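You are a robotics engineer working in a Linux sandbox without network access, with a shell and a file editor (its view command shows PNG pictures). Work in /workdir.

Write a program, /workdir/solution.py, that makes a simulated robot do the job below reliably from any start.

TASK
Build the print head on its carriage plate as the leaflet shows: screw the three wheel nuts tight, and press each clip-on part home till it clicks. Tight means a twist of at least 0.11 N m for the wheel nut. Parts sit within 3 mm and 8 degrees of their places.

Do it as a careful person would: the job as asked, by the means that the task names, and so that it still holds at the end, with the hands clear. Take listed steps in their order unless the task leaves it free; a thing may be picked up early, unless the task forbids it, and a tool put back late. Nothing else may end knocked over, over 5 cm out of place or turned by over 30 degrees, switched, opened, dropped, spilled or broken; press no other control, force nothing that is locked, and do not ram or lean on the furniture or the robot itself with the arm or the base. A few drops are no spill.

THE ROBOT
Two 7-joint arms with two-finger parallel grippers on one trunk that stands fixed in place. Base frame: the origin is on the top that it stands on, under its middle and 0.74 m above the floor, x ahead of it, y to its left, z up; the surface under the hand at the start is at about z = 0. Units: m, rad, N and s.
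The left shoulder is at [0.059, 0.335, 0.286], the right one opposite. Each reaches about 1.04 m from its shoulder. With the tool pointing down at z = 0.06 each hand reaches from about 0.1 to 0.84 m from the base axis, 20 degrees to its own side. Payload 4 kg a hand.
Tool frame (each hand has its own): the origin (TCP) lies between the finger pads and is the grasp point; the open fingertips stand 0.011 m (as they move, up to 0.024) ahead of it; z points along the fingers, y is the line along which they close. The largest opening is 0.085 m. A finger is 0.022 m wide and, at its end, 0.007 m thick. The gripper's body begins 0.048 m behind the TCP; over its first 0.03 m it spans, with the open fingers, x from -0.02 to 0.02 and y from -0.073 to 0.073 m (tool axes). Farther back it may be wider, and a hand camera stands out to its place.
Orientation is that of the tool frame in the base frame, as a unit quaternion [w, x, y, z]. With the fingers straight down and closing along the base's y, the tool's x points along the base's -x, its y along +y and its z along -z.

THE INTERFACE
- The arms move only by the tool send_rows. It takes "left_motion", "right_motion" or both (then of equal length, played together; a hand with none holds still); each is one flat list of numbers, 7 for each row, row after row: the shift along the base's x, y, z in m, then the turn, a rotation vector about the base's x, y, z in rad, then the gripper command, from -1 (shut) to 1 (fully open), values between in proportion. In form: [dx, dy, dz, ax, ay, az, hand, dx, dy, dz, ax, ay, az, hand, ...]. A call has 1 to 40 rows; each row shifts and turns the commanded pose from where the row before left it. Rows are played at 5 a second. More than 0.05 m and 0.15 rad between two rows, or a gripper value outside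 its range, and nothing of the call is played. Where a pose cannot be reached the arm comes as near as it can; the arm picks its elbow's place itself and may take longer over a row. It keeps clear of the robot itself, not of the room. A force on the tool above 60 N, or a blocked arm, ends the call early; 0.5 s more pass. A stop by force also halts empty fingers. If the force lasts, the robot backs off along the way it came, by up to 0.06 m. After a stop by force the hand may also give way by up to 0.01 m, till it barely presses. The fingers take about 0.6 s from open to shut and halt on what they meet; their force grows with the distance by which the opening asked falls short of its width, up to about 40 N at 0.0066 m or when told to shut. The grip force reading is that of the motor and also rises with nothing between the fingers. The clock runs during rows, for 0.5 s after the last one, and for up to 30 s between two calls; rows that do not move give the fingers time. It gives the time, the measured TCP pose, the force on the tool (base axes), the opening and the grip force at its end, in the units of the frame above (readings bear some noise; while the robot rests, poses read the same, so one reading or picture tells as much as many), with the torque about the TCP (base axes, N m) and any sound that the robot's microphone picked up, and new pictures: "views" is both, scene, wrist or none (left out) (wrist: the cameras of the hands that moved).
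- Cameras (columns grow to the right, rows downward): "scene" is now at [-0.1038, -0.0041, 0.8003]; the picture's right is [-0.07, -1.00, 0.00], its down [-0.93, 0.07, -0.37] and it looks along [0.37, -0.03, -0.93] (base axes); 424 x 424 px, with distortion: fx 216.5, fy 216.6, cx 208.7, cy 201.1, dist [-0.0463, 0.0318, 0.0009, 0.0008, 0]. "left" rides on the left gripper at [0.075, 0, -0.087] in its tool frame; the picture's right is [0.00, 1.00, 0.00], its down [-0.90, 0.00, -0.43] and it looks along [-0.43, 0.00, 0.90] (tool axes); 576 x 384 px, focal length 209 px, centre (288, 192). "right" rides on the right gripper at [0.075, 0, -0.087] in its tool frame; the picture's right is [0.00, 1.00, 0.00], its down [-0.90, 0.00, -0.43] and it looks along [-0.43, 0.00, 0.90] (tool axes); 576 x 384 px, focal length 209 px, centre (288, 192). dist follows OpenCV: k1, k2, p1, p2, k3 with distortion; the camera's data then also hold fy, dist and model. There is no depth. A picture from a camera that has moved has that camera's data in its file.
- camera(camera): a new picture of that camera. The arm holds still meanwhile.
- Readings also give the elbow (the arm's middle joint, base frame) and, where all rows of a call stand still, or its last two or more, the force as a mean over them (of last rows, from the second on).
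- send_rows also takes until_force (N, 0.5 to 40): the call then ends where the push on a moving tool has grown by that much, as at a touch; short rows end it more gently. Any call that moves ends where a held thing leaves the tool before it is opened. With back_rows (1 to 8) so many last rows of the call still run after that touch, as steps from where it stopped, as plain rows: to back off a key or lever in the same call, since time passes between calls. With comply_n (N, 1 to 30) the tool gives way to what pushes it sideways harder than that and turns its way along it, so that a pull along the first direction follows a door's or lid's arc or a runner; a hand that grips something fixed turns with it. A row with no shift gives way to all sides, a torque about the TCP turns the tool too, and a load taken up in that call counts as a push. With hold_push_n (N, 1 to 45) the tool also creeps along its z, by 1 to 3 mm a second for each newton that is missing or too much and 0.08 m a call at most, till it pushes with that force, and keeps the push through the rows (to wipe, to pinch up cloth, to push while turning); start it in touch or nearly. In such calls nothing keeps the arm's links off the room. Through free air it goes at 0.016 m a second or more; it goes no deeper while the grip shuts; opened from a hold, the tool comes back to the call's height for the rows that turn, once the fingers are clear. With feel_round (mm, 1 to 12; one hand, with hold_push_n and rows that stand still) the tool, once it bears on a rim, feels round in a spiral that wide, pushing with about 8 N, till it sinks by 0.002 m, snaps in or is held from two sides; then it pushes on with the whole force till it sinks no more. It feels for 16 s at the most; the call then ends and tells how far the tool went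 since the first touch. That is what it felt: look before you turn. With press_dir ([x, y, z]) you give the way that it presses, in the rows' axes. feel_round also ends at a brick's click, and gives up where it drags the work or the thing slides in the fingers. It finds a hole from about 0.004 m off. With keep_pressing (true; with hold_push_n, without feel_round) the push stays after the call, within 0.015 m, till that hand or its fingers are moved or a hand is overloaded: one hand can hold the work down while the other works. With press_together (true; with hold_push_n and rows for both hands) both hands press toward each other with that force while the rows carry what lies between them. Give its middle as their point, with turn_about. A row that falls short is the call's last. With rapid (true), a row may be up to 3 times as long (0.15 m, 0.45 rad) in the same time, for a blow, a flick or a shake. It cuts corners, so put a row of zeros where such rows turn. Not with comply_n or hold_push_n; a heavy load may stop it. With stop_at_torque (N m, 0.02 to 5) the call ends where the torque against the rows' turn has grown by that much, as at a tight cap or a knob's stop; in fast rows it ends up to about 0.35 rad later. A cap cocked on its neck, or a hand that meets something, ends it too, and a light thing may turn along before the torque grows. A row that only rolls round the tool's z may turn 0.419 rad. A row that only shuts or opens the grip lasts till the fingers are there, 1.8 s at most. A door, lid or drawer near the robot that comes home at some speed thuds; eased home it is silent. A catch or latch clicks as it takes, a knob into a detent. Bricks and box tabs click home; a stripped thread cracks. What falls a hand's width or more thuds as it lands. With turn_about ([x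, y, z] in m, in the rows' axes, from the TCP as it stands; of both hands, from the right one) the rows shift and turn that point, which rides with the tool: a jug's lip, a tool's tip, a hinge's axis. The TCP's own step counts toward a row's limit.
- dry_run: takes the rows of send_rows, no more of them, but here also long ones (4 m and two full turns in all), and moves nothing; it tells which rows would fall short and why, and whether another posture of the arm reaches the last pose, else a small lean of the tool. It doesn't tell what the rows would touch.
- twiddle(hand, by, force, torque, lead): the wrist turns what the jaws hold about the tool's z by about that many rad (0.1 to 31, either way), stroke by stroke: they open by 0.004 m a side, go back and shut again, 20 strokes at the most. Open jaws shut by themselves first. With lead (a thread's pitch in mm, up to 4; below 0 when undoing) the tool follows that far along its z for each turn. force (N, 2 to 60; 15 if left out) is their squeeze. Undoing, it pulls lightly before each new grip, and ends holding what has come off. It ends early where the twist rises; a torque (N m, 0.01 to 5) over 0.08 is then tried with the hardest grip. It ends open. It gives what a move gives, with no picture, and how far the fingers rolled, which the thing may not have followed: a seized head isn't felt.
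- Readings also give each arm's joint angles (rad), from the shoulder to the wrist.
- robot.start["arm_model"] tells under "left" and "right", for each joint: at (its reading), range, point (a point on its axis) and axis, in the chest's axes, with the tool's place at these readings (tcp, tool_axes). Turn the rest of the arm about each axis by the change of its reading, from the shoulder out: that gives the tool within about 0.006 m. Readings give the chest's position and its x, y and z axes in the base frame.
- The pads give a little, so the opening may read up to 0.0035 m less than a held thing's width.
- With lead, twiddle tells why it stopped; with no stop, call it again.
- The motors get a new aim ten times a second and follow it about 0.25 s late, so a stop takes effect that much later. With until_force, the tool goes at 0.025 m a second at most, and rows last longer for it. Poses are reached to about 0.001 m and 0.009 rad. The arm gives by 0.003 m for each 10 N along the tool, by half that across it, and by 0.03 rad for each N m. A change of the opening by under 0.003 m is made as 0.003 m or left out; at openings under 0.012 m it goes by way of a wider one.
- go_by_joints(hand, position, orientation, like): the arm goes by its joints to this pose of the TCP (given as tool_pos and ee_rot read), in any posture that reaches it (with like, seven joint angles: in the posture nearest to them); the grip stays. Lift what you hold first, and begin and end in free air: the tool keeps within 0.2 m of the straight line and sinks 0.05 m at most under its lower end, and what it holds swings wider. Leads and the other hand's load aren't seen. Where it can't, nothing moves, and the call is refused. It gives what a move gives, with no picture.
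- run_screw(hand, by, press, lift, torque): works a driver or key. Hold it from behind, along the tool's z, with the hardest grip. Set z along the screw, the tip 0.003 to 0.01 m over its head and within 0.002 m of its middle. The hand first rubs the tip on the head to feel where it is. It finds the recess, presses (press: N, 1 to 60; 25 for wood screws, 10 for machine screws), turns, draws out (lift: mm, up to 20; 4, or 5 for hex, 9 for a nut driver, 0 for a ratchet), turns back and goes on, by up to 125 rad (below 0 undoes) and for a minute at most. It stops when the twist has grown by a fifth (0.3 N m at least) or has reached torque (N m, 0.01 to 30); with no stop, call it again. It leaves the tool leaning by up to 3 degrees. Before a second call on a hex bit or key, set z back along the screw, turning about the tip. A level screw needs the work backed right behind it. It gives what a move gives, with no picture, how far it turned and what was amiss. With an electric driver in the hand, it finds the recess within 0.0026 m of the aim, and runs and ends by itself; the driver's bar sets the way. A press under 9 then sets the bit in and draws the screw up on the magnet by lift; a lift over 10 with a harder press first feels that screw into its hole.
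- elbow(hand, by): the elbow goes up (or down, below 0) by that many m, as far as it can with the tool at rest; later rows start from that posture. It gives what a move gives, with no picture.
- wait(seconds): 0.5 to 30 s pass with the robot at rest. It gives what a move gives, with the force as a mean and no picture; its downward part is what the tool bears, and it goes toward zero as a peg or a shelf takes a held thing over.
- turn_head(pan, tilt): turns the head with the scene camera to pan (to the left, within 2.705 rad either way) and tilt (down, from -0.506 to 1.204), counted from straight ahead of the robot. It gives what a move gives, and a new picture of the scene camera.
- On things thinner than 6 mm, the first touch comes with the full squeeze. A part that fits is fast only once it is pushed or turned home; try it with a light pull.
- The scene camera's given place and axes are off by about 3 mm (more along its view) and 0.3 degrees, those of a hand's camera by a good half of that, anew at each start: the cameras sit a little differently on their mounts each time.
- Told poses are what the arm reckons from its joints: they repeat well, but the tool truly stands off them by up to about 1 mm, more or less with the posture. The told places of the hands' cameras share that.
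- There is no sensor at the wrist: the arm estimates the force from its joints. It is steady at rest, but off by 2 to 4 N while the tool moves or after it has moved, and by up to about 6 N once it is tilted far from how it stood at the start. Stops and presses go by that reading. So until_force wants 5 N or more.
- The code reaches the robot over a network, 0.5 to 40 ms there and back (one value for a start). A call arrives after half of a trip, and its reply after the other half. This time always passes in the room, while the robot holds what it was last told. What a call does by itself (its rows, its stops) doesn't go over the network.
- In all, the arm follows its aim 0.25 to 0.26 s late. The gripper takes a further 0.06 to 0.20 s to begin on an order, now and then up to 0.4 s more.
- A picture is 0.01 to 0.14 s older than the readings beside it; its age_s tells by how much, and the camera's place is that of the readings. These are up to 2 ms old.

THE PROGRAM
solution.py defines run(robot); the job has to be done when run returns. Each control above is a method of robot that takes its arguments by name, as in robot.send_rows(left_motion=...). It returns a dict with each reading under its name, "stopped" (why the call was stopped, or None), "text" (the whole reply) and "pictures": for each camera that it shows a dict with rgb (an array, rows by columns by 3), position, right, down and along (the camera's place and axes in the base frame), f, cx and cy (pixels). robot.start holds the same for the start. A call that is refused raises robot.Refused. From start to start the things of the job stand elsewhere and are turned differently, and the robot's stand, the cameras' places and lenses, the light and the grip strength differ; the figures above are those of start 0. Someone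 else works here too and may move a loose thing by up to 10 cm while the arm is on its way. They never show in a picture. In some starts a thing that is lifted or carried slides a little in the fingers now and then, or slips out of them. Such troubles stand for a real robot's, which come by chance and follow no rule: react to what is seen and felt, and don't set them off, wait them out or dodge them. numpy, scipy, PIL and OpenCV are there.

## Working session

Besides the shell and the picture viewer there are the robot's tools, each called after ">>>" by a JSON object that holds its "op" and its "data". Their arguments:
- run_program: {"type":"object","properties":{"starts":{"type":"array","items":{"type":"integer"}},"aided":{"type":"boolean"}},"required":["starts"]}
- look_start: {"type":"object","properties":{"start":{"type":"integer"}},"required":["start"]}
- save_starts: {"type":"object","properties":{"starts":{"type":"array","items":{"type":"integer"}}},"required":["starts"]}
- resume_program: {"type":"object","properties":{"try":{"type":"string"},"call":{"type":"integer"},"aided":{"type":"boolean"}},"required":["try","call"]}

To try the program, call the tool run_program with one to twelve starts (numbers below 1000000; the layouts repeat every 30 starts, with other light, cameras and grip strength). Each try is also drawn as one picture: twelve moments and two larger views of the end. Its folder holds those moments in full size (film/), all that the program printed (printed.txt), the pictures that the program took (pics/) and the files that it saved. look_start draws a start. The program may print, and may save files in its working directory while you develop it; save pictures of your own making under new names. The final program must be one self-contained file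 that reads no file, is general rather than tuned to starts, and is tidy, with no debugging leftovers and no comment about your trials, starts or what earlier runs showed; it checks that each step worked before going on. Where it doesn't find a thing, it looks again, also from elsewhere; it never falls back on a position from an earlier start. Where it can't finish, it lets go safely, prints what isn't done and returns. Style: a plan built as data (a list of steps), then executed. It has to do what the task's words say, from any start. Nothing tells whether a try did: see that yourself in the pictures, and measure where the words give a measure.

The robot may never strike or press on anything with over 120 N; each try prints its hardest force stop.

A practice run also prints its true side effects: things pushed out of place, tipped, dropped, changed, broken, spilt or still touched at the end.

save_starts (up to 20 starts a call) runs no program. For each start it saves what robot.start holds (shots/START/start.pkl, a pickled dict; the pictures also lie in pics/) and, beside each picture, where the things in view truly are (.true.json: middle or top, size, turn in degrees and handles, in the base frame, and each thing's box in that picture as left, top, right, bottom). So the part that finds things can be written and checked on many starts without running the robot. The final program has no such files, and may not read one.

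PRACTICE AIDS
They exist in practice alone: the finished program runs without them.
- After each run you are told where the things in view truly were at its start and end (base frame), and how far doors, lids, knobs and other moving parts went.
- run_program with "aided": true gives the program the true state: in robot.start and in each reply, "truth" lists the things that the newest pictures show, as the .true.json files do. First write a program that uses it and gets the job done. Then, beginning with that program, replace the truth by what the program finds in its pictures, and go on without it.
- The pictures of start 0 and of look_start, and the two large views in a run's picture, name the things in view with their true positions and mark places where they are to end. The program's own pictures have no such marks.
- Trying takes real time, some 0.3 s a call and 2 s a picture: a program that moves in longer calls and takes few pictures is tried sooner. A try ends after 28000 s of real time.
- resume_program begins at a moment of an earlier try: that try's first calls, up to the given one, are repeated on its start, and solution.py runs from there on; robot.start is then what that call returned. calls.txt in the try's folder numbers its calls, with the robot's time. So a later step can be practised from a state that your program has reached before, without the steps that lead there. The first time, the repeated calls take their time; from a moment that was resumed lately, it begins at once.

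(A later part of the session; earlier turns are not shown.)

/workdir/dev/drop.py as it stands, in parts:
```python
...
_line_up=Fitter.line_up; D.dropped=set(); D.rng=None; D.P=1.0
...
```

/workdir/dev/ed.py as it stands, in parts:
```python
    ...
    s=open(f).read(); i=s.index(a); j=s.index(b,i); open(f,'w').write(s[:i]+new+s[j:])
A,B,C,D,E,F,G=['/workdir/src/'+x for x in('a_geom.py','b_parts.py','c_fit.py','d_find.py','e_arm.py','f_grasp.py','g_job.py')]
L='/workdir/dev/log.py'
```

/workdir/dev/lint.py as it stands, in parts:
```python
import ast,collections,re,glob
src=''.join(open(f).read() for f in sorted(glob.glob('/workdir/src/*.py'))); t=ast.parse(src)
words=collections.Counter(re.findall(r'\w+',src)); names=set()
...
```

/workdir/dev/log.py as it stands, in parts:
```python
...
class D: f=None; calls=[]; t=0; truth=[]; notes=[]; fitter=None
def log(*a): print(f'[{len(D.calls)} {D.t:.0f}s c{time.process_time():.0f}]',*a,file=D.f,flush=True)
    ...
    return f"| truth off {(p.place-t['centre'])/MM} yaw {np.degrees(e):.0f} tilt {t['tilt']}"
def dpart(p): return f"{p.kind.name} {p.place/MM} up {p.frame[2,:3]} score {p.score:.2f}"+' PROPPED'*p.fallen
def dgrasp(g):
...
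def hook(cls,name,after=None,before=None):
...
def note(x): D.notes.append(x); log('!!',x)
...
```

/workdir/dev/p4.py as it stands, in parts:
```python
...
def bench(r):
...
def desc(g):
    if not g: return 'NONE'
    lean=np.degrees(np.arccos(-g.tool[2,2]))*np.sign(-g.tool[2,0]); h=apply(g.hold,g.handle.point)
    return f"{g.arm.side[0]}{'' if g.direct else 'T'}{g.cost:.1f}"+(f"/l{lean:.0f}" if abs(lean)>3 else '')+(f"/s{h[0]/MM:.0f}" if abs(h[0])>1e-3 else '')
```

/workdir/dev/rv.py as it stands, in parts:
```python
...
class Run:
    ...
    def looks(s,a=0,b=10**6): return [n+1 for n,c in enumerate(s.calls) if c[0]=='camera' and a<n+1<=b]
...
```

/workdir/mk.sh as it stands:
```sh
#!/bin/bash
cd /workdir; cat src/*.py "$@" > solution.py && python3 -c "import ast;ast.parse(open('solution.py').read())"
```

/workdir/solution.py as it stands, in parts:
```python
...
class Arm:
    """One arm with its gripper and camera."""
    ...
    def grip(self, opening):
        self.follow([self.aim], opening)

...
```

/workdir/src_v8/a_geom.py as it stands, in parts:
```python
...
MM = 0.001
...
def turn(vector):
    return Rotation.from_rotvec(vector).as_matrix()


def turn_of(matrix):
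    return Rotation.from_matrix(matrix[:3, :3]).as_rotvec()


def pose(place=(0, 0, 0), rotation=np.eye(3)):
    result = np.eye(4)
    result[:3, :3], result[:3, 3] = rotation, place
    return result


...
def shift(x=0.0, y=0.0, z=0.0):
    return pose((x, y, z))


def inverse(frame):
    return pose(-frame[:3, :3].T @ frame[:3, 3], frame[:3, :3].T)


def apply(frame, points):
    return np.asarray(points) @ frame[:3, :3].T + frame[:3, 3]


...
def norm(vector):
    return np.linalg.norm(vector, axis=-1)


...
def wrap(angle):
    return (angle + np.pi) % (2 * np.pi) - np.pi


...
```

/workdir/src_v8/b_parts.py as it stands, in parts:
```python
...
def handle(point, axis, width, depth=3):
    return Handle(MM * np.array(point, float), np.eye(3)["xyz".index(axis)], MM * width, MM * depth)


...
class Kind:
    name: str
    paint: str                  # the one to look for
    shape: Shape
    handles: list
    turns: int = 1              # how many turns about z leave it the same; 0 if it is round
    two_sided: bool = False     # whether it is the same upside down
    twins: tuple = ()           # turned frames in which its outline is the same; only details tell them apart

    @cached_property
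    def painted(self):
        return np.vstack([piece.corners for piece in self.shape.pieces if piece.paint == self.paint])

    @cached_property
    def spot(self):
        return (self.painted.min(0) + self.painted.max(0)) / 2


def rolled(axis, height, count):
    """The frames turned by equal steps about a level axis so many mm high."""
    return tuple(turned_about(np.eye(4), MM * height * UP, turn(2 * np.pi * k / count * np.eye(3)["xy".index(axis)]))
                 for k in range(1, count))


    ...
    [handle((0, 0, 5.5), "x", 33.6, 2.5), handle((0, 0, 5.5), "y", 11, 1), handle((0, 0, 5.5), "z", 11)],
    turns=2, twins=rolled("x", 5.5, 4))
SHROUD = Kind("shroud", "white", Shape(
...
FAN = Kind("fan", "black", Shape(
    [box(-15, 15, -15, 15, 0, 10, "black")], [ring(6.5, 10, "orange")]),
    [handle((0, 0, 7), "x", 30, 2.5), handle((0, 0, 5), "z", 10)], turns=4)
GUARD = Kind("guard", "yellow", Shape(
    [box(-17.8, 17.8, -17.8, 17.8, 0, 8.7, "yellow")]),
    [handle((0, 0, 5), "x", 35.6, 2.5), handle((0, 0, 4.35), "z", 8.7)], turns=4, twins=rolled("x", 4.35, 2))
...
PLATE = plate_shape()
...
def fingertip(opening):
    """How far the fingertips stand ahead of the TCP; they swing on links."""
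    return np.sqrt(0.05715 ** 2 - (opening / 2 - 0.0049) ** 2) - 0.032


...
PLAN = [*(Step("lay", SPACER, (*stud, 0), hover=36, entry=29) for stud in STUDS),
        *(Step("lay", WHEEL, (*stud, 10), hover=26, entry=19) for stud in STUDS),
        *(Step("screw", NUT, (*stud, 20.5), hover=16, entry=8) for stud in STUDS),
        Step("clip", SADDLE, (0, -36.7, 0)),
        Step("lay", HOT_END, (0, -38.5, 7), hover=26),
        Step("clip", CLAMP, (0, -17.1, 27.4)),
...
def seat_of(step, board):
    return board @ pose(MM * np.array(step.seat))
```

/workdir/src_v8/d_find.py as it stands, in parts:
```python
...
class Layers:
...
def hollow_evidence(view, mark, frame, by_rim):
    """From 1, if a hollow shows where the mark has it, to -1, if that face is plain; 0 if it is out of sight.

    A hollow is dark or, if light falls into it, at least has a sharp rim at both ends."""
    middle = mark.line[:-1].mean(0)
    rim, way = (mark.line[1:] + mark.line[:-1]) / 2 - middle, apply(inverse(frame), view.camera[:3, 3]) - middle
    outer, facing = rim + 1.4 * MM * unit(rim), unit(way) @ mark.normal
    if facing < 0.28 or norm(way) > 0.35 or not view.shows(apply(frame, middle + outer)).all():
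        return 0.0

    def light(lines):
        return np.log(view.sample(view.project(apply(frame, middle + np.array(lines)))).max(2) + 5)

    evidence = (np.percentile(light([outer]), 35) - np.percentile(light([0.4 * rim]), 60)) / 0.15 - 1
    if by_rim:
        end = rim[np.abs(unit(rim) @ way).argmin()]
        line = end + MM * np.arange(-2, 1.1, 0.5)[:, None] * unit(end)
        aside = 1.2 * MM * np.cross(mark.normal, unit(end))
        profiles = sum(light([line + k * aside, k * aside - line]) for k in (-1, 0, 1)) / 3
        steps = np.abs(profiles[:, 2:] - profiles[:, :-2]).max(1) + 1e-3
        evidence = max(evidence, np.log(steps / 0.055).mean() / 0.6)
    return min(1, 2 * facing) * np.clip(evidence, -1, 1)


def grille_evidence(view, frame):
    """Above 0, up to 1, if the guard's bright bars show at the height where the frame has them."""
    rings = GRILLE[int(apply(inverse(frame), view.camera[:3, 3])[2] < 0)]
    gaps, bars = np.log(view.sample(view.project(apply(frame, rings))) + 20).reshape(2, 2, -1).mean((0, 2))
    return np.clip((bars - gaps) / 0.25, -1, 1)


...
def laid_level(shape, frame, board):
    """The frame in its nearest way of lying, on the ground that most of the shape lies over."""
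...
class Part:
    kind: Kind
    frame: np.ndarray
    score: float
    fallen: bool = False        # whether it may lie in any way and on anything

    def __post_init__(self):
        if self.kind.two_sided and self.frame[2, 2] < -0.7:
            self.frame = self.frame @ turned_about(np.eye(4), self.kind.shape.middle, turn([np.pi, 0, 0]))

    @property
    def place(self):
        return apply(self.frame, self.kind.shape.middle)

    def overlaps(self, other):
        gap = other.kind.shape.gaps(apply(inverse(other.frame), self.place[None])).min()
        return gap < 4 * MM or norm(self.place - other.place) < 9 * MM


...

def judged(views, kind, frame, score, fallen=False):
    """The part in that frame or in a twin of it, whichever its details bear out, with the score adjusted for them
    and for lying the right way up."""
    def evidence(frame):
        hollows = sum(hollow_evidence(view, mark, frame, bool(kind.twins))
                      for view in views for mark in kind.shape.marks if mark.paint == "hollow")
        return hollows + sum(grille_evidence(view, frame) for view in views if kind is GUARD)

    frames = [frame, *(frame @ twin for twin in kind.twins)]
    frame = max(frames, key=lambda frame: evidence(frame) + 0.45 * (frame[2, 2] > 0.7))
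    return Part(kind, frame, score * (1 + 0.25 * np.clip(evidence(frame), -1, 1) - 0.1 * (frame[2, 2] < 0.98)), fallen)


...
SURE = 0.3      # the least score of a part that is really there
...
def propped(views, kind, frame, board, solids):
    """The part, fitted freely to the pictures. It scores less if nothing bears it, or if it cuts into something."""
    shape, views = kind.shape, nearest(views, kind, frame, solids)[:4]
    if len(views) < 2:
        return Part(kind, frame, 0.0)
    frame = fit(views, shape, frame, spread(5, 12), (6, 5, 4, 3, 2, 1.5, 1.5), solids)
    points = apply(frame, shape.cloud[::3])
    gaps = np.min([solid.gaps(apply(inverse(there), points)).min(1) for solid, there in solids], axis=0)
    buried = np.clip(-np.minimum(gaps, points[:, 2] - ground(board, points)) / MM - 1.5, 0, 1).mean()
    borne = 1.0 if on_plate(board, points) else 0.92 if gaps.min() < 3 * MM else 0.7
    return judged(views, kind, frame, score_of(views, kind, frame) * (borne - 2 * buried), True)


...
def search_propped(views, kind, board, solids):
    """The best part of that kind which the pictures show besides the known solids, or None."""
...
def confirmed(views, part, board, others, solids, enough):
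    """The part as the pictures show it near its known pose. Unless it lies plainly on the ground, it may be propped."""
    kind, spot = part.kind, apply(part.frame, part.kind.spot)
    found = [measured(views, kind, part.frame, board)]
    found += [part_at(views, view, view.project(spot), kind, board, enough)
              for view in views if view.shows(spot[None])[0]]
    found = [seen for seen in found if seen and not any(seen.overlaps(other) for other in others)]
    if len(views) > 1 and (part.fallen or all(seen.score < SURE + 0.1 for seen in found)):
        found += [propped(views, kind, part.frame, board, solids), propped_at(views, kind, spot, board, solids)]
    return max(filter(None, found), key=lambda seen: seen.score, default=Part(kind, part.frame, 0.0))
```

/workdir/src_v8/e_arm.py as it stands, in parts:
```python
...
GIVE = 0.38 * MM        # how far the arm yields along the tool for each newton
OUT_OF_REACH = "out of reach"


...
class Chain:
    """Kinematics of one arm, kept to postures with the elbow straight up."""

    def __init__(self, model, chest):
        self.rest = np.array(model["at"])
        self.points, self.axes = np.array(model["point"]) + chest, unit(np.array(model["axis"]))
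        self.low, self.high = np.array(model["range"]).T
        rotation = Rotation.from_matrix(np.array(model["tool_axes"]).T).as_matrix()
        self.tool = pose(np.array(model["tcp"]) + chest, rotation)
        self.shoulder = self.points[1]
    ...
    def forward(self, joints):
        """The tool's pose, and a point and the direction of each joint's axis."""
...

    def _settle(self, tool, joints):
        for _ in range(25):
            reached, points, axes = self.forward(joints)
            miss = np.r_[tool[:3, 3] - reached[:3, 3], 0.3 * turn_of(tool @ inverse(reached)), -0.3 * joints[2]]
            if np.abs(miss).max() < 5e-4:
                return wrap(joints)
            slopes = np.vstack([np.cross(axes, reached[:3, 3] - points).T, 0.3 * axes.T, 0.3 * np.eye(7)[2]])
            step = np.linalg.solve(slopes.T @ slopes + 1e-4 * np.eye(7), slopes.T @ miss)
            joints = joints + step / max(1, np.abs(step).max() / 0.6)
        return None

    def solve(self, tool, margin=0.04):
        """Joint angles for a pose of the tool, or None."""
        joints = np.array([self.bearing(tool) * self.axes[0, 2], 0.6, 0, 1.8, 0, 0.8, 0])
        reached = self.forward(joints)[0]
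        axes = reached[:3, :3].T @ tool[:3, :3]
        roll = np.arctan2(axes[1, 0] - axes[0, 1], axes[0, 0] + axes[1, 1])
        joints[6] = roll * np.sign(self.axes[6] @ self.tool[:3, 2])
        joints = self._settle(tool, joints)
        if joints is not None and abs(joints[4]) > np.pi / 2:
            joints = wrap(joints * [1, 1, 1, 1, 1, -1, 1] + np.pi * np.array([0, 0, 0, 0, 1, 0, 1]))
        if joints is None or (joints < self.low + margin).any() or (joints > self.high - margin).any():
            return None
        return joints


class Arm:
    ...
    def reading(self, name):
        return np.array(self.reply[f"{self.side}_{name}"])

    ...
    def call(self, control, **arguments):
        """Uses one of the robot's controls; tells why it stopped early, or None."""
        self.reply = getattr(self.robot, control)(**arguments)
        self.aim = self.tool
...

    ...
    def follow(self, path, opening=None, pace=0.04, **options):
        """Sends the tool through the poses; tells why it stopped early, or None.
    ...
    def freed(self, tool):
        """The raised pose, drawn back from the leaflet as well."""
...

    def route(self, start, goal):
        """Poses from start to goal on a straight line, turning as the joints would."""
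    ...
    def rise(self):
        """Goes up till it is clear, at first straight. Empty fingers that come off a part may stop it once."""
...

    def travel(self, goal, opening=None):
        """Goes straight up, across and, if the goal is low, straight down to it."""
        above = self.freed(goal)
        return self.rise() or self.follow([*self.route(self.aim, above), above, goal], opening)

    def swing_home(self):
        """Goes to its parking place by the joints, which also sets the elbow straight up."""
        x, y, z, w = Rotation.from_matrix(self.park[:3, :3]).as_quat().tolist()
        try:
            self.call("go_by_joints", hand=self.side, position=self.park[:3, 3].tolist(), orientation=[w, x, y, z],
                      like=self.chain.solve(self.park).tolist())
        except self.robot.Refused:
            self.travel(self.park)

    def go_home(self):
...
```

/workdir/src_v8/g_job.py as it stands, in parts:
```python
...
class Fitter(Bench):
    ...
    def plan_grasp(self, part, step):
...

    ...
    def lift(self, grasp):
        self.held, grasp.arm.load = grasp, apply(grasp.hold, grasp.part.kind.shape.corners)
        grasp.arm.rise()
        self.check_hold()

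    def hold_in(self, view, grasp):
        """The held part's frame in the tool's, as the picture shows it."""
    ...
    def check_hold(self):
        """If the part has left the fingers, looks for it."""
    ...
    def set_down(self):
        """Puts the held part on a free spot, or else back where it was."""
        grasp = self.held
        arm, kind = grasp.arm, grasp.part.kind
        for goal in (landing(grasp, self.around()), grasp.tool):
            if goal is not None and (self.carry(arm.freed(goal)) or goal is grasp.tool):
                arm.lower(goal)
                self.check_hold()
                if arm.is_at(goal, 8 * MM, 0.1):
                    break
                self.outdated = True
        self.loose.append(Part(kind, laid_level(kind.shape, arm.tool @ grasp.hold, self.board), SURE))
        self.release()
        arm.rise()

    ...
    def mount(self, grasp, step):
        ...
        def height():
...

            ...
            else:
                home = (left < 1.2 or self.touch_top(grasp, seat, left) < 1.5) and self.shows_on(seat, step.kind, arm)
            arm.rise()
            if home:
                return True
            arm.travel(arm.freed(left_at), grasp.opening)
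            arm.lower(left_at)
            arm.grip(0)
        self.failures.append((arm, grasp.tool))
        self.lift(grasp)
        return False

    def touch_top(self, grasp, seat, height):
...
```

```bash
cd /workdir && cat dev/ed.py; cat > /tmp/e1.py <<'EOF'
import re
def sub(f,a,b):
    p='/workdir/src/'+f; s=open(p).read(); assert s.count(a)==1,(f,a,s.count(a)); open(p,'w').write(s.replace(a,b))
# ---- elbow
sub('e_arm.py','''OUT_OF_REACH = "out of reach"
''','''ELBOW_ROOM = 0.52       # an elbow stays within this of the plate, sideways; a wall stands beside the table
OUT_OF_REACH = "out of reach"
''')
sub('e_arm.py','''    """Kinematics of one arm, kept to postures with the elbow straight up."""''','''    """Kinematics of one arm. Its third joint leans the elbow, which stands straight up at 0."""''')
sub('e_arm.py','''    def _settle(self, tool, joints):
        for _ in range(25):
            reached, points, axes = self.forward(joints)
            miss = np.r_[tool[:3, 3] - reached[:3, 3], 0.3 * turn_of(tool @ inverse(reached)), -0.3 * joints[2]]
            if np.abs(miss).max() < 5e-4:
                return wrap(joints)
            slopes = np.vstack([np.cross(axes, reached[:3, 3] - points).T, 0.3 * axes.T, 0.3 * np.eye(7)[2]])
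            step = np.linalg.solve(slopes.T @ slopes + 1e-4 * np.eye(7), slopes.T @ miss)
            joints = joints + step / max(1, np.abs(step).max() / 0.6)
        return None

    def solve(self, tool, margin=0.04):
''','''    def _step(self, tool, joints, lean=None):
        """The least change of the joints towards the tool's pose and, if given, the elbow's lean; and the miss."""
        reached, points, axes = self.forward(joints)
        miss = np.r_[tool[:3, 3] - reached[:3, 3], 0.3 * turn_of(tool @ inverse(reached))]
        slopes = np.vstack([np.cross(axes, reached[:3, 3] - points).T, 0.3 * axes.T])
        if lean is not None:
            miss, slopes = np.r_[miss, 0.3 * (lean - joints[2])], np.vstack([slopes, 0.3 * np.eye(7)[2]])
        step = np.linalg.solve(slopes.T @ slopes + 1e-4 * np.eye(7), slopes.T @ miss)
        return step / max(1, np.abs(step).max() / 0.6), np.abs(miss).max()

    def _settle(self, tool, joints, lean):
        for _ in range(25):
            step, miss = self._step(tool, joints, lean)
            if miss < 5e-4:
                return wrap(joints)
            joints = joints + step
        return None

    def elbows(self, joints, path):
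        """Where the elbow passes while the tool follows the path; the robot moves its joints as little as it can."""
        places = []
        for tool in np.repeat(path, 2, axis=0):
            joints = joints + self._step(tool, joints)[0]
            places.append(self.forward(joints)[1][3])
        return places

    def solve(self, tool, lean=0.0, margin=0.04):
''')
sub('e_arm.py','joints = self._settle(tool, joints)\n','joints = self._settle(tool, joints, lean)\n')
sub('e_arm.py','''        above = self.freed(goal)
        return self.rise() or self.follow([*self.route(self.aim, above), above, goal], opening)

    def swing_home(self):
        """Goes to its parking place by the joints, which also sets the elbow straight up."""
        x, y, z, w = Rotation.from_matrix(self.park[:3, :3]).as_quat().tolist()
        try:
            self.call("go_by_joints", hand=self.side, position=self.park[:3, 3].tolist(), orientation=[w, x, y, z],
                      like=self.chain.solve(self.park).tolist())
        except self.robot.Refused:
            self.travel(self.park)
''','''        if stopped := self.rise():
            return stopped
        path = [*self.route(self.aim, self.freed(goal)), self.freed(goal), goal]
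        return self.tuck_elbow(path) or self.follow(path, opening)

    def tuck_elbow(self, path):
        """If the elbow would swing out too far along the path, first leans it so that it won't."""
        def stays_in(joints):
            return np.abs(apply(inverse(self.board), self.chain.elbows(joints, path))[:, 0]).max() < ELBOW_ROOM

        if self.board is None or stays_in(self.reading("joint angles")):
            return None
        start, higher = self.aim, shift(z=0.04) @ self.aim
        for lean in -self.sign * np.array([0, 0.3, 0.6]):
            joints = self.chain.solve(higher, lean)
            if joints is not None and stays_in(joints):
                return self.follow([higher]) or self.swing(higher, joints) or self.follow([start])
        return OUT_OF_REACH

    def swing(self, goal, joints):
        """Goes to the goal by the joints, into that posture."""
        x, y, z, w = Rotation.from_matrix(goal[:3, :3]).as_quat().tolist()
        try:
            return self.call("go_by_joints", hand=self.side, position=goal[:3, 3].tolist(), orientation=[w, x, y, z],
                             like=joints.tolist())
        except self.robot.Refused:
            return OUT_OF_REACH

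    def swing_home(self):
        """Goes to its parking place and sets the elbow straight up."""
        if self.swing(self.park, self.chain.solve(self.park)):
            self.travel(self.park)
''')
# ---- twins
sub('b_parts.py','''    twins: tuple = ()           # turned frames in which its outline is the same; only details tell them apart
''','''    twins: tuple = ()           # turned frames in which its outline is the same; only details tell them apart
    bias: float = 0.45          # how much those details must tell against its being upright
''')
sub('b_parts.py','turns=2, twins=rolled("x", 5.5, 4))','turns=2, twins=rolled("x", 5.5, 4), bias=1.3)')
sub('d_find.py','''    """Above 0, up to 1, if the guard's bright bars show at the height where the frame has them."""''',
'''    """Above 0, up to 1, if the guard's bars show at the height where the frame has them. They are bright only
    while it lies flat."""''')
sub('d_find.py','return np.clip((bars - gaps) / 0.25, -1, 1)','return abs(frame[2, 2]) * np.clip((bars - gaps) / 0.25, -1, 1)')
sub('d_find.py','''    fallen: bool = False        # whether it may lie in any way and on anything
''','''    fallen: bool = False        # whether it may lie in any way and on anything
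    trust: float = 0.0          # what handling it has told for this frame over its twins; below 0, against it
''')
sub('d_find.py','''def judged(views, kind, frame, score, fallen=False):
    """The part in that frame or in a twin of it, whichever its details bear out, with the score adjusted for them
    and for lying the right way up."""
    def evidence(frame):
        hollows = sum(hollow_evidence(view, mark, frame, bool(kind.twins))
                      for view in views for mark in kind.shape.marks if mark.paint == "hollow")
        return hollows + sum(grille_evidence(view, frame) for view in views if kind is GUARD)

    frames = [frame, *(frame @ twin for twin in kind.twins)]
    frame = max(frames, key=lambda frame: evidence(frame) + 0.45 * (frame[2, 2] > 0.7))
    return Part(kind, frame, score * (1 + 0.25 * np.clip(evidence(frame), -1, 1) - 0.1 * (frame[2, 2] < 0.98)), fallen)
''','''def evidence(views, kind, frame):
    """How much the part's details speak for the frame."""
    hollows = sum(hollow_evidence(view, mark, frame, bool(kind.twins))
                  for view in views for mark in kind.shape.marks if mark.paint == "hollow")
    return hollows + sum(grille_evidence(view, frame) for view in views if kind is GUARD)


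def best_twin(views, kind, frame, trust=lambda frame: 0):
    return max([frame, *(frame @ twin for twin in kind.twins)],
               key=lambda frame: evidence(views, kind, frame) + kind.bias * (frame[2, 2] > 0.7) + trust(frame))


def judged(views, kind, frame, score, fallen=False):
    """The part in that frame or in a twin of it, whichever its details bear out, with the score adjusted for them
    and for lying the right way up."""
    frame = best_twin(views, kind, frame)
    share = 1 + 0.25 * np.clip(evidence(views, kind, frame), -1, 1) - 0.1 * (frame[2, 2] < 0.98)
    return Part(kind, frame, score * share, fallen)
''')
sub('d_find.py','''    evidence = (np.percentile(light([outer]), 35) - np.percentile(light([0.4 * rim]), 60)) / 0.15 - 1
''','''    sign = (np.percentile(light([outer]), 35) - np.percentile(light([0.4 * rim]), 60)) / 0.15 - 1
''')
sub('d_find.py','''        evidence = max(evidence, np.log(steps / 0.055).mean() / 0.6)
    return min(1, 2 * facing) * np.clip(evidence, -1, 1)
''','''        sign = max(sign, np.log(steps / 0.055).mean() / 0.6)
    return min(1, 2 * facing) * np.clip(sign, -1, 1)
''')
sub('d_find.py','''    """The part as the pictures show it near its known pose. Unless it lies plainly on the ground, it may be propped."""
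''','''    """The part as the pictures show it near its known pose. Unless it lies plainly on the ground, it may be propped."""
    def trust(frame):
        return part.trust * (frame[:3, 2] @ part.frame[:3, 2] > 0.7)

''')
sub('d_find.py','''    return max(filter(None, found), key=lambda seen: seen.score, default=Part(kind, part.frame, 0.0))''',
'''    seen = max(filter(None, found), key=lambda seen: seen.score, default=Part(kind, part.frame, 0.0))
    frame = best_twin(views, kind, seen.frame, trust)
    return replace(seen, frame=frame, trust=trust(frame))''')
sub('g_job.py','''        self.loose.append(Part(kind, laid_level(kind.shape, arm.tool @ grasp.hold, self.board), SURE))
''','''        frame = laid_level(kind.shape, arm.tool @ grasp.hold, self.board)
        turned = abs(frame[2, 2] - grasp.part.frame[2, 2]) > 0.5
        self.loose.append(Part(kind, frame, SURE, trust=2.5 if turned else grasp.part.trust))
''')
sub('g_job.py','''        self.failures.append((arm, grasp.tool))
        self.lift(grasp)
''','''        self.failures.append((arm, grasp.tool))
        grasp.part.trust = 2 * min(0, grasp.part.trust) - step.kind.bias
        self.lift(grasp)
''')
# ---- a part in its own seat
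sub('d_find.py','''    """The part, fitted freely to the pictures. It scores less if nothing bears it, or if it cuts into something."""''',
'''    """The part, fitted freely to the pictures. It scores less if nothing bears it or, away from its seat, if it cuts
    into something."""''')
sub('d_find.py','''    borne = 1.0 if on_plate''','''    buried *= not any(norm((frame - seat)[:3, 3]) < 3 * MM for seat in seats(kind, board))
    borne = 1.0 if on_plate''')
sub('b_parts.py','''    return board @ pose(MM * np.array(step.seat))
''','''    return board @ pose(MM * np.array(step.seat))


def seats(kind, board):
    return [seat_of(step, board) for step in PLAN if step.kind is kind]
''')
sub('g_job.py','''            self.check_hold()
            return arm.clicks > clicks or height() < step.entry
''','''            if arm.clicks > clicks:
                return True
            self.check_hold()
            return height() < step.entry
''')
EOF
python3 /tmp/e1.py && ./mk.sh && python3 dev/lint.py; cat > dev/q15.py <<'EOF'
exec(open('/workdir/dev/rv.py').read())
R=Run('026_start119'); k=FAN
for a,b_ in((519,528),(528,536),(722,730)):
    V=[R.view(n) for n in R.looks(a,b_)]; b=V[0].arm.board
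    solids=[(PLATE,b)]+[(s.kind.shape,seat_of(s,b)) for s in PLAN[:13]]; t=time.time()
    p=search_propped(V,k,b,solids); print(p and (p.place/MM,p.frame[2,:3],p.score),time.time()-t)
    q=propped(V,k,seats(k,b)[0],b,solids); print('  seat',q.place/MM,q.frame[2,:3],q.score)
    q=confirmed(V,p,b,[],solids,1.0); print('  conf',q.place/MM,q.frame[2,:3],q.score)
EOF
export OPENBLAS_NUM_THREADS=1; python3 dev/q15.py
```

```text
def sub(f,a,b):
    s=open(f).read(); assert s.count(a)==1,(f,a,s.count(a)); open(f,'w').write(s.replace(a,b))
def between(f,a,b,new):
    s=open(f).read(); i=s.index(a); j=s.index(b,i); open(f,'w').write(s[:i]+new+s[j:])
A,B,C,D,E,F,G=['/workdir/src/'+x for x in('a_geom.py','b_parts.py','c_fit.py','d_find.py','e_arm.py','f_grasp.py','g_job.py')]
L='/workdir/dev/log.py'
once ['__post_init__', 'run']
1980 lines; >120: 0 max 120
(array([276.23,   5.81,  52.14]), array([-0.03,  0.01,  1.  ]), np.float64(0.6768027421411609)) 3.068641185760498
  seat [275.57   5.46  51.94] [-0.  0.  1.] 0.0
  conf [276.15   5.87  52.03] [0.   0.03 1.  ] 0.6505302071543175
(array([276.09,   5.98,  51.71]), array([-0.02,  0.  ,  1.  ]), np.float64(0.6561063620540154)) 2.4275906085968018
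  seat [275.57   5.46  51.94] [-0.  0.  1.] 0.0
  conf [276.08   5.97  51.7 ] [-0.    0.02  1.  ] 0.6590030878175644
(array([275.94,   6.14,  51.58]), array([0.01, 0.01, 1.  ]), np.float64(0.6782489931424285)) 2.548830032348633
  seat [275.52   5.93  51.94] [-0.  0.  1.] 0.0
  conf [275.94   6.15  51.56] [-0.01  0.01  1.  ] 0.6765120878746157
```

```bash
cd /workdir; cat dev/p4.py | head -30; cat dev/drop.py dev/nonut.py
```

```text
exec(open('/workdir/dev/rv.py').read())
def bench(r):
    R=Run(r); f=f'dev/parts_{r}.pkl'
    class Rb: start=R.start; Refused=Exception
    b=Fitter(Rb); b.arms=list(R.arms.values()); b.board=R.arms['left'].board
    if not os.path.exists(f):
        V=[R.view(n) for n in R.looks(0,R.lines('=====')[0][0])]
        for k in SEARCH_ORDER: b.note(V,k)
        pickle.dump([(p.kind.name,p.frame,p.score) for p in b.loose],open(f,'wb'))
    b.loose=[Part(KEY[n.replace(' ','')],F,sc) for n,F,sc in pickle.load(open(f,'rb'))]
    for a in b.arms: a.reply=R.start; a.aim=a.park
    return b
def desc(g):
    if not g: return 'NONE'
    lean=np.degrees(np.arccos(-g.tool[2,2]))*np.sign(-g.tool[2,0]); h=apply(g.hold,g.handle.point)
    return f"{g.arm.side[0]}{'' if g.direct else 'T'}{g.cost:.1f}"+(f"/l{lean:.0f}" if abs(lean)>3 else '')+(f"/s{h[0]/MM:.0f}" if abs(h[0])>1e-3 else '')
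# ---- practice harness: drop each part once somewhere over the plate
_line_up=Fitter.line_up; D.dropped=set(); D.rng=None; D.P=1.0
def _drop(s,g,st):
    if D.rng is None: D.rng=np.random.default_rng(int(abs(g.arm.robot.start['left_tool_pos'][0])*1e6))
    if len(s.done) not in D.dropped:
        D.dropped.add(len(s.done))
        if D.rng.random()<D.P:
            a=g.arm; off=D.rng.normal(0,0.018,2)
            s.carry(a.freed(shift(*off)@seat_of(st,a.board)@spin(z=D.rng.normal(0,0.4))@inverse(g.hold)))
            log('DROP',st.kind.name,(a.tool@g.hold)[:3,3]/MM); a.grip(g.opening); a.grip(0); s.check_hold()
    return _line_up(s,g,st)
Fitter.line_up=_drop
hook(Bench,'look_for',after=lambda r,s,k,*a:log('  truth',[(t['centre'],t['yaw'],t['tilt']) for t in D.truth if t['name']==NAMES[k.name]]))
_carry_out=Fitter.carry_out
def _co(s,st):
    try: _carry_out(s,st)
    except Stuck as e:
        note(f'STUCK {len(s.done)} {e}'); s.done.append(st); D.stuck=getattr(D,'stuck',0)+1
        if D.stuck>1: raise
Fitter.carry_out=_co
_init=Setback.__init__
def _quiet(x):
    log('!!',x)
    if 'slipped' not in x: D.notes.append(x[:40])
note=_quiet
Fitter.tighten=lambda s,g,seat,h: True
```

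```bash
cd /workdir && export OPENBLAS_NUM_THREADS=1; cat > dev/q16.py <<'EOF'
exec(open('/workdir/dev/p4.py').read())
b=bench('026_start119'); b.loose=[]
for i,st in enumerate(PLAN):
    b.done=PLAN[:i]; z={'screw':5,'clip':1.2,'lay':0}[st.action]
    p=Part(st.kind,shift(z=z*MM)@seat_of(st,b.board),0.6,True); b.loose=[p]; b.detour=5; t=time.time()
    g=b.plan_grasp(p,st); print(i,st.kind.name,desc(g),g and (g.handle.axis,round((fingertip(g.handle.width)-apply(g.hold,g.handle.point)[2])/MM,1)),'%.1fs'%(time.time()-t))
# elbow: the blocked carries
R=Run('026_start119'); a=R.arms['right']
for n in (376,395):
    a.reply=R.calls[n-2][2]; a.aim=a.tool; rows=np.reshape(R.calls[n-1][1]['right_motion'],(-1,7)); T=a.aim
    for r in rows: T=pose(T[:3,3]+r[:3],turn(r[3:6])@T[:3,:3])
    path=[*a.route(a.aim,T),T,T]; X=lambda j:np.abs(apply(inverse(a.board),a.chain.elbows(j,path))[:,0]).max()
    t=time.time(); print(n,'now %.3f'%X(a.reading('joint angles')),'%.3fs'%(time.time()-t),[(l,round(X(a.chain.solve(a.aim,l)),3)) for l in(0,0.3,0.6)])
    for l in (0,0.3,0.6):
        q0,q1=a.reading('joint angles'),a.chain.solve(a.aim,l)
        D_=[a.chain.forward(q0+s*(q1-q0))[0] for s in np.linspace(0,1,11)]
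        print('   swing dev',l,max([(norm(d[:3,3]-a.aim[:3,3]),tuple(np.round((d[:3,3]-a.aim[:3,3])/MM))) for d in D_])[1])
EOF
python3 dev/q16.py
```

```text
0 spacer lT6.3 (array([1., 0., 0.]), np.float64(1.8)) 1.0s
1 spacer rT6.4 (array([1., 0., 0.]), np.float64(1.8)) 1.3s
2 spacer lT6.3 (array([1., 0., 0.]), np.float64(1.8)) 1.7s
3 wheel lT5.1 (array([1., 0., 0.]), np.float64(3.0)) 0.1s
4 wheel rT5.1 (array([1., 0., 0.]), np.float64(3.0)) 0.1s
5 wheel lT5.1 (array([1., 0., 0.]), np.float64(3.0)) 0.1s
6 nut lT5.1 (array([1., 0., 0.]), np.float64(4.0)) 0.1s
7 nut rT5.1 (array([1., 0., 0.]), np.float64(4.0)) 0.1s
8 nut lT5.1 (array([1., 0., 0.]), np.float64(4.0)) 0.1s
9 saddle lT5.6 (array([1., 0., 0.]), np.float64(3.0)) 0.1s
10 hot end lT6.1 (array([1., 0., 0.]), np.float64(1.8)) 0.1s
11 clamp lT5.5 (array([1., 0., 0.]), np.float64(2.5)) 0.1s
12 shroud lT5.6 (array([1., 0., 0.]), np.float64(5.0)) 0.1s
13 fan lT6.5 (array([1., 0., 0.]), np.float64(1.3)) 0.4s
14 guard lT5.3 (array([1., 0., 0.]), np.float64(2.5)) 0.1s
15 blower rT6.4/s7 (array([0., 1., 0.]), np.float64(3.0)) 0.1s
16 probe lT6.5 (array([1., 0., 0.]), np.float64(-2.2)) 0.3s
17 belt grip lT5.3 (array([0., 1., 0.]), np.float64(2.0)) 0.1s
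18 belt grip rT5.3 (array([0., 1., 0.]), np.float64(2.0)) 0.1s
376 now 0.640 0.010s [(0, np.float64(0.551)), (0.3, np.float64(0.498)), (0.6, np.float64(0.443))]
   swing dev 0 (np.float64(-5.0), np.float64(-4.0), np.float64(-5.0))
   swing dev 0.3 (np.float64(-14.0), np.float64(-10.0), np.float64(-12.0))
   swing dev 0.6 (np.float64(-29.0), np.float64(-20.0), np.float64(-23.0))
395 now 0.608 0.009s [(0, np.float64(0.554)), (0.3, np.float64(0.5)), (0.6, np.float64(0.444))]
   swing dev 0 (np.float64(-2.0), np.float64(-1.0), np.float64(-2.0))
   swing dev 0.3 (np.float64(-7.0), np.float64(-5.0), np.float64(-7.0))
   swing dev 0.6 (np.float64(-19.0), np.float64(-13.0), np.float64(-16.0))
```

```bash
cd /workdir && cat >> dev/log.py <<'EOF'
hook(Arm,'swing',after=lambda r,a,g,j:None if g is a.park else log('  TUCK',a.side,r,j,a.reading('joint angles')))
hook(Arm,'tuck_elbow',after=lambda r,a,p:note('tuck failed '+r) if r else None)
_call=Arm.call
def _c(s,*a,**k):
    r=_call(s,*a,**k)
    if 'leant' in s.reply['text']: note('LEANT')
    return r
Arm.call=_c
EOF
sed -i 's/score {p.score:.2f}"+/score {p.score:.2f}"+(f" trust {p.trust:.1f}" if p.trust else "")+/' dev/log.py
python3 - <<'EOF'
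s=open('/workdir/dev/drop.py').read()
s=s.replace("D.dropped=set()","D.dropped={0,1,3,5,6,8}")
s=s.replace("        if D.rng.random()<D.P:\n","        if D.rng.random()<0.25:\n            a=g.arm; _line_up(s,g,st); log('DROP over seat',st.kind.name); a.grip(g.opening); a.grip(0); s.check_hold()\n        elif D.rng.random()<D.P:\n")
open('/workdir/dev/drop.py','w').write(s)
EOF
./mk.sh dev/log.py dev/nonut.py dev/drop.py && python3 -c "import ast;ast.parse(open('solution.py').read())"
```

```text
(no output)
```

>>> {"op": "run_program", "data": {"starts": [122,126,132,141], "aided": true}}

```text
start 122: the program ran to its end; ended at 2184 s after 1114 calls; force stops 0; side effects: none; picture: runs/028_start122/film.png
truly, at the start (base frame, m): wheel spacer middle [0.258, 0.135, 0.014], turned -90.0 degrees; carriage wheel middle [0.305, 0.188, 0.014], turned -162.0 degrees; wheel spacer middle [0.236, 0.19, 0.014], turned 135.0 degrees; carriage wheel middle [0.145, 0.207, 0.005], turned 88.0 degrees; wheel spacer middle [0.254, 0.293, 0.014], turned 95.0 degrees; carriage wheel middle [0.358, 0.139, 0.014], turned -81.0 degrees; hot end middle [0.196, -0.151, 0.011], turned -177.0 degrees; wheel nut middle [0.433, 0.32, 0.016], turned 143.0 degrees; wheel nut middle [0.363, 0.319, 0.016], turned -1.0 degrees; wheel nut middle [0.369, 0.185, 0.016], turned -112.0 degrees; hot end saddle middle [0.253, -0.129, 0.025], turned 180.0 degrees; hot end clamp middle [0.162, -0.305, 0.006], turned 4.0 degrees; fan shroud middle [0.368, -0.135, 0.028], turned -90.0 degrees; hot end fan middle [0.457, -0.304, 0.014], turned 105.0 degrees; fan guard middle [0.326, -0.315, 0.014], turned 5.0 degrees; bed probe middle [0.302, 0.317, 0.017], turned -73.0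 degrees
truly, at the end (base frame, m): carriage wheel middle [0.376, -0.03, 0.028], turned -110.0 degrees; wheel spacer middle [0.376, -0.03, 0.018], turned 112.0 degrees; carriage wheel middle [0.336, 0.005, 0.028], turned 65.0 degrees; wheel spacer middle [0.336, 0.005, 0.018], turned 60.0 degrees; wheel nut middle [0.376, 0.04, 0.045], turned 140.0 degrees; wheel nut middle [0.376, -0.03, 0.045], turned 10.0 degrees; wheel nut middle [0.336, 0.005, 0.045], turned -157.0 degrees; hot end saddle middle [0.28, 0.005, 0.029], turned -90.0 degrees; hot end clamp middle [0.301, 0.005, 0.046], turned 90.0 degrees; fan shroud middle [0.275, 0.005, 0.032], turned -90.0 degrees; hot end fan middle [0.275, 0.005, 0.052], turned 90.0 degrees; fan guard middle [0.275, 0.005, 0.056], turned 90.0 degrees; bed probe middle [0.269, 0.055, 0.021], turned -90.0 degrees; part blower middle [0.27, -0.041, 0.02], turned -90.0 degrees; belt grip middle [0.334, 0.061, 0.021], turned 90.0 degrees; belt grip middle [0.334, -0.051, 0.021], turned 90.0 degrees
The print head is built.
sim 2184s real 2606s cpu 284s rss 446 calls 1114 ['slid saddle']

start 126: the program ran to its end; ended at 2358 s after 1132 calls; force stops 0; side effects: none; picture: runs/028_start126/film.png
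truly, at the start (base frame, m): wheel spacer middle [0.258, 0.135, 0.014], turned -90.0 degrees; carriage wheel middle [0.318, 0.203, 0.014], turned 80.0 degrees; wheel spacer middle [0.243, 0.209, 0.014], turned -18.0 degrees; carriage wheel middle [0.114, 0.2, 0.005], turned 144.0 degrees; carriage wheel middle [0.429, 0.324, 0.014], turned 22.0 degrees; hot end middle [0.266, -0.195, 0.02], turned -90.0 degrees; wheel nut middle [0.307, 0.342, 0.016], turned 7.0 degrees; wheel nut middle [0.35, 0.337, 0.016], turned 162.0 degrees; wheel nut middle [0.434, 0.272, 0.016], turned -151.0 degrees; hot end saddle middle [0.269, -0.13, 0.025], turned -90.0 degrees; hot end clamp middle [0.179, -0.327, 0.006], turned 121.0 degrees; fan shroud middle [0.368, -0.135, 0.028], turned -90.0 degrees; hot end fan middle [0.304, -0.328, 0.014], turned -67.0 degrees; fan guard middle [0.355, -0.232, 0.014], turned 53.0 degrees; bed probe middle [0.38, 0.171, 0.017], turned -44.0 degrees; part blower middle [0.454, -0.275, 0.016], turned -24.0 degrees
truly, at the end (base frame, m): carriage wheel middle [0.376, -0.03, 0.028], turned 62.0 degrees; wheel spacer middle [0.376, -0.03, 0.018], turned -71.0 degrees; carriage wheel middle [0.336, 0.005, 0.028], turned 177.0 degrees; carriage wheel middle [0.377, 0.04, 0.028], turned -26.0 degrees; hot end middle [0.28, 0.006, 0.031], turned -90.0 degrees; wheel nut middle [0.376, -0.029, 0.045], turned 25.0 degrees; wheel nut middle [0.336, 0.006, 0.045], turned -156.0 degrees; wheel nut middle [0.376, 0.041, 0.045], turned -176.0 degrees; hot end saddle middle [0.28, 0.006, 0.029], turned -90.0 degrees; hot end clamp middle [0.301, 0.006, 0.046], turned 90.0 degrees; fan shroud middle [0.275, 0.006, 0.032], turned -90.0 degrees; hot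 end fan middle [0.275, 0.006, 0.052], turned 90.0 degrees; fan guard middle [0.275, 0.006, 0.056], turned -180.0 degrees; bed probe middle [0.269, 0.056, 0.021], turned -90.0 degrees; part blower middle [0.27, -0.04, 0.02], turned -90.0 degrees; belt grip middle [0.334, -0.05, 0.021], turned -90.0 degrees
The print head is built.
sim 2358s real 2752s cpu 350s rss 442 calls 1132 ['slid nut', 'no mount nut']

start 132: the program ran to its end; ended at 2542 s after 1193 calls; force stops 0; side effects: none; picture: runs/028_start132/film.png
truly, at the start (base frame, m): carriage wheel middle [0.268, 0.085, 0.014], turned -90.0 degrees; carriage wheel middle [0.221, 0.15, 0.014], turned -85.0 degrees; carriage wheel middle [0.332, 0.056, 0.014], turned -74.0 degrees; hot end middle [0.118, -0.161, 0.011], turned 65.0 degrees; wheel nut middle [0.274, 0.303, 0.016], turned -159.0 degrees; wheel nut middle [0.32, 0.282, 0.016], turned 17.0 degrees; wheel nut middle [0.334, 0.177, 0.016], turned 54.0 degrees; hot end saddle middle [0.219, -0.18, 0.025], turned -90.0 degrees; hot end clamp middle [0.179, -0.334, 0.015], turned 58.0 degrees; fan shroud middle [0.336, -0.271, 0.028], turned 6.0 degrees; hot end fan middle [0.336, -0.345, 0.014], turned -83.0 degrees; fan guard middle [0.278, -0.325, 0.014], turned -82.0 degrees; bed probe middle [0.374, 0.209, 0.017], turned -9.0 degrees; part blower middle [0.395, -0.328, 0.016], turned 164.0 degrees; belt grip middle [0.41, -0.16, 0.017], turned 158.0 degrees; belt grip middle [0.372, -0.129, 0.017], turned -19.0 degrees
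truly, at the end (base frame, m): wheel spacer middle [0.326, -0.01, 0.018], turned -137.0 degrees; carriage wheel middle [0.327, -0.08, 0.028], turned 73.0 degrees; wheel spacer middle [0.407, -0.095, 0.015], turned -111.0 degrees; carriage wheel middle [0.287, -0.045, 0.018], turned -107.0 degrees; wheel spacer middle [0.327, -0.08, 0.018], turned -177.0 degrees; carriage wheel middle [0.326, -0.01, 0.028], turned -2.0 degrees; hot end middle [0.229, -0.044, 0.031], turned -90.0 degrees; wheel nut middle [0.286, -0.045, 0.045], turned -111.0 degrees; wheel nut middle [0.326, -0.08, 0.045], turned 128.0 degrees; wheel nut middle [0.327, -0.01, 0.045], turned 20.0 degrees; hot end saddle middle [0.23, -0.045, 0.029], turned -90.0 degrees; hot end clamp middle [0.251, -0.045, 0.046], turned 90.0 degrees; fan shroud middle [0.225, -0.045, 0.032], turned 90.0 degrees; hot end fan middle [0.225, -0.045, 0.052], turned 179.0 degrees; fan guard middle [0.225, -0.045, 0.056], turned 89.0 degrees; bed probe middle [0.22, 0.005, 0.021], turned -90.0 degrees
The print head is built.
sim 2542s real 2933s cpu 401s rss 438 calls 1193 ["the fingers can't get at the spacer", "the fingers can't get at the spacer", "the fingers can't get at the spacer", "the fingers can't get at the spacer", "the fingers can't get at the spacer", "the fingers can't get at the spacer", "the fingers can't get at the spacer", "the fingers can't get at the spacer", "the fingers can't get at the spacer", "the fingers can't get at the spacer", 'the spacer is not between the fingers', "the fingers can't get at the spacer", "the fingers can't get at the spacer", "STUCK 2 the fingers can't get at the spa", "the fingers can't get at the spacer", "the fingers can't get at the spacer", "the fingers can't get at the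 spacer", "the fingers can't get at the spacer", "the fingers can't get at the spacer", "the fingers can't get at the spacer", "the fingers can't get at the spacer", "the fingers can't get at the spacer", "the fingers can't get at the spacer"]

start 141: the program ran to its end; ended at 2403 s after 1132 calls; force stops 0; side effects: none; picture: runs/028_start141/film.png
truly, at the start (base frame, m): wheel spacer middle [0.317, 0.09, 0.014], turned 12.0 degrees; carriage wheel middle [0.318, 0.035, 0.014], turned -90.0 degrees; wheel spacer middle [0.23, 0.09, 0.014], turned 105.0 degrees; carriage wheel middle [0.085, 0.073, 0.005], turned -63.0 degrees; wheel spacer middle [0.27, 0.279, 0.005], turned 11.0 degrees; carriage wheel middle [0.365, 0.04, 0.014], turned 108.0 degrees; hot end middle [0.156, -0.235, 0.011], turned -174.0 degrees; wheel nut middle [0.435, 0.18, 0.016], turned 52.0 degrees; wheel nut middle [0.332, 0.224, 0.016], turned -54.0 degrees; wheel nut middle [0.303, 0.167, 0.016], turned -6.0 degrees; hot end saddle middle [0.269, -0.23, 0.025], turned -90.0 degrees; fan shroud middle [0.333, -0.222, 0.028], turned -73.0 degrees; hot end fan middle [0.351, -0.3, 0.014], turned 75.0 degrees; fan guard middle [0.298, -0.387, 0.014], turned 161.0 degrees; bed probe middle [0.279, 0.2, 0.017], turned -90.0 degrees; part blower middle [0.4, -0.372, 0.016], turned 145.0 degrees
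truly, at the end (base frame, m): carriage wheel middle [0.376, -0.06, 0.028], turned -106.0 degrees; wheel spacer middle [0.376, -0.13, 0.018], turned 115.0 degrees; carriage wheel middle [0.337, -0.094, 0.028], turned -115.0 degrees; wheel spacer middle [0.337, -0.094, 0.018], turned 83.0 degrees; carriage wheel middle [0.376, -0.129, 0.028], turned 76.0 degrees; hot end middle [0.28, -0.095, 0.031], turned -90.0 degrees; wheel nut middle [0.376, -0.06, 0.045], turned 68.0 degrees; wheel nut middle [0.376, -0.13, 0.045], turned 21.0 degrees; wheel nut middle [0.336, -0.095, 0.045], turned 21.0 degrees; hot end saddle middle [0.28, -0.094, 0.029], turned -90.0 degrees; hot end clamp middle [0.301, -0.095, 0.046], turned -90.0 degrees; fan shroud middle [0.275, -0.094, 0.032], turned -90.0 degrees; hot end fan middle [0.275, -0.094, 0.052], turned 90.0 degrees; fan guard middle [0.275, -0.094, 0.056], turned -90.0 degrees; bed probe middle [0.269, -0.044, 0.021], turned -90.0 degrees; part blower middle [0.27, -0.14, 0.02], turned -91.0 degrees
The print head is built.
sim 2403s real 2768s cpu 327s rss 441 calls 1132 ["the fingers can't get at the clamp"]
```

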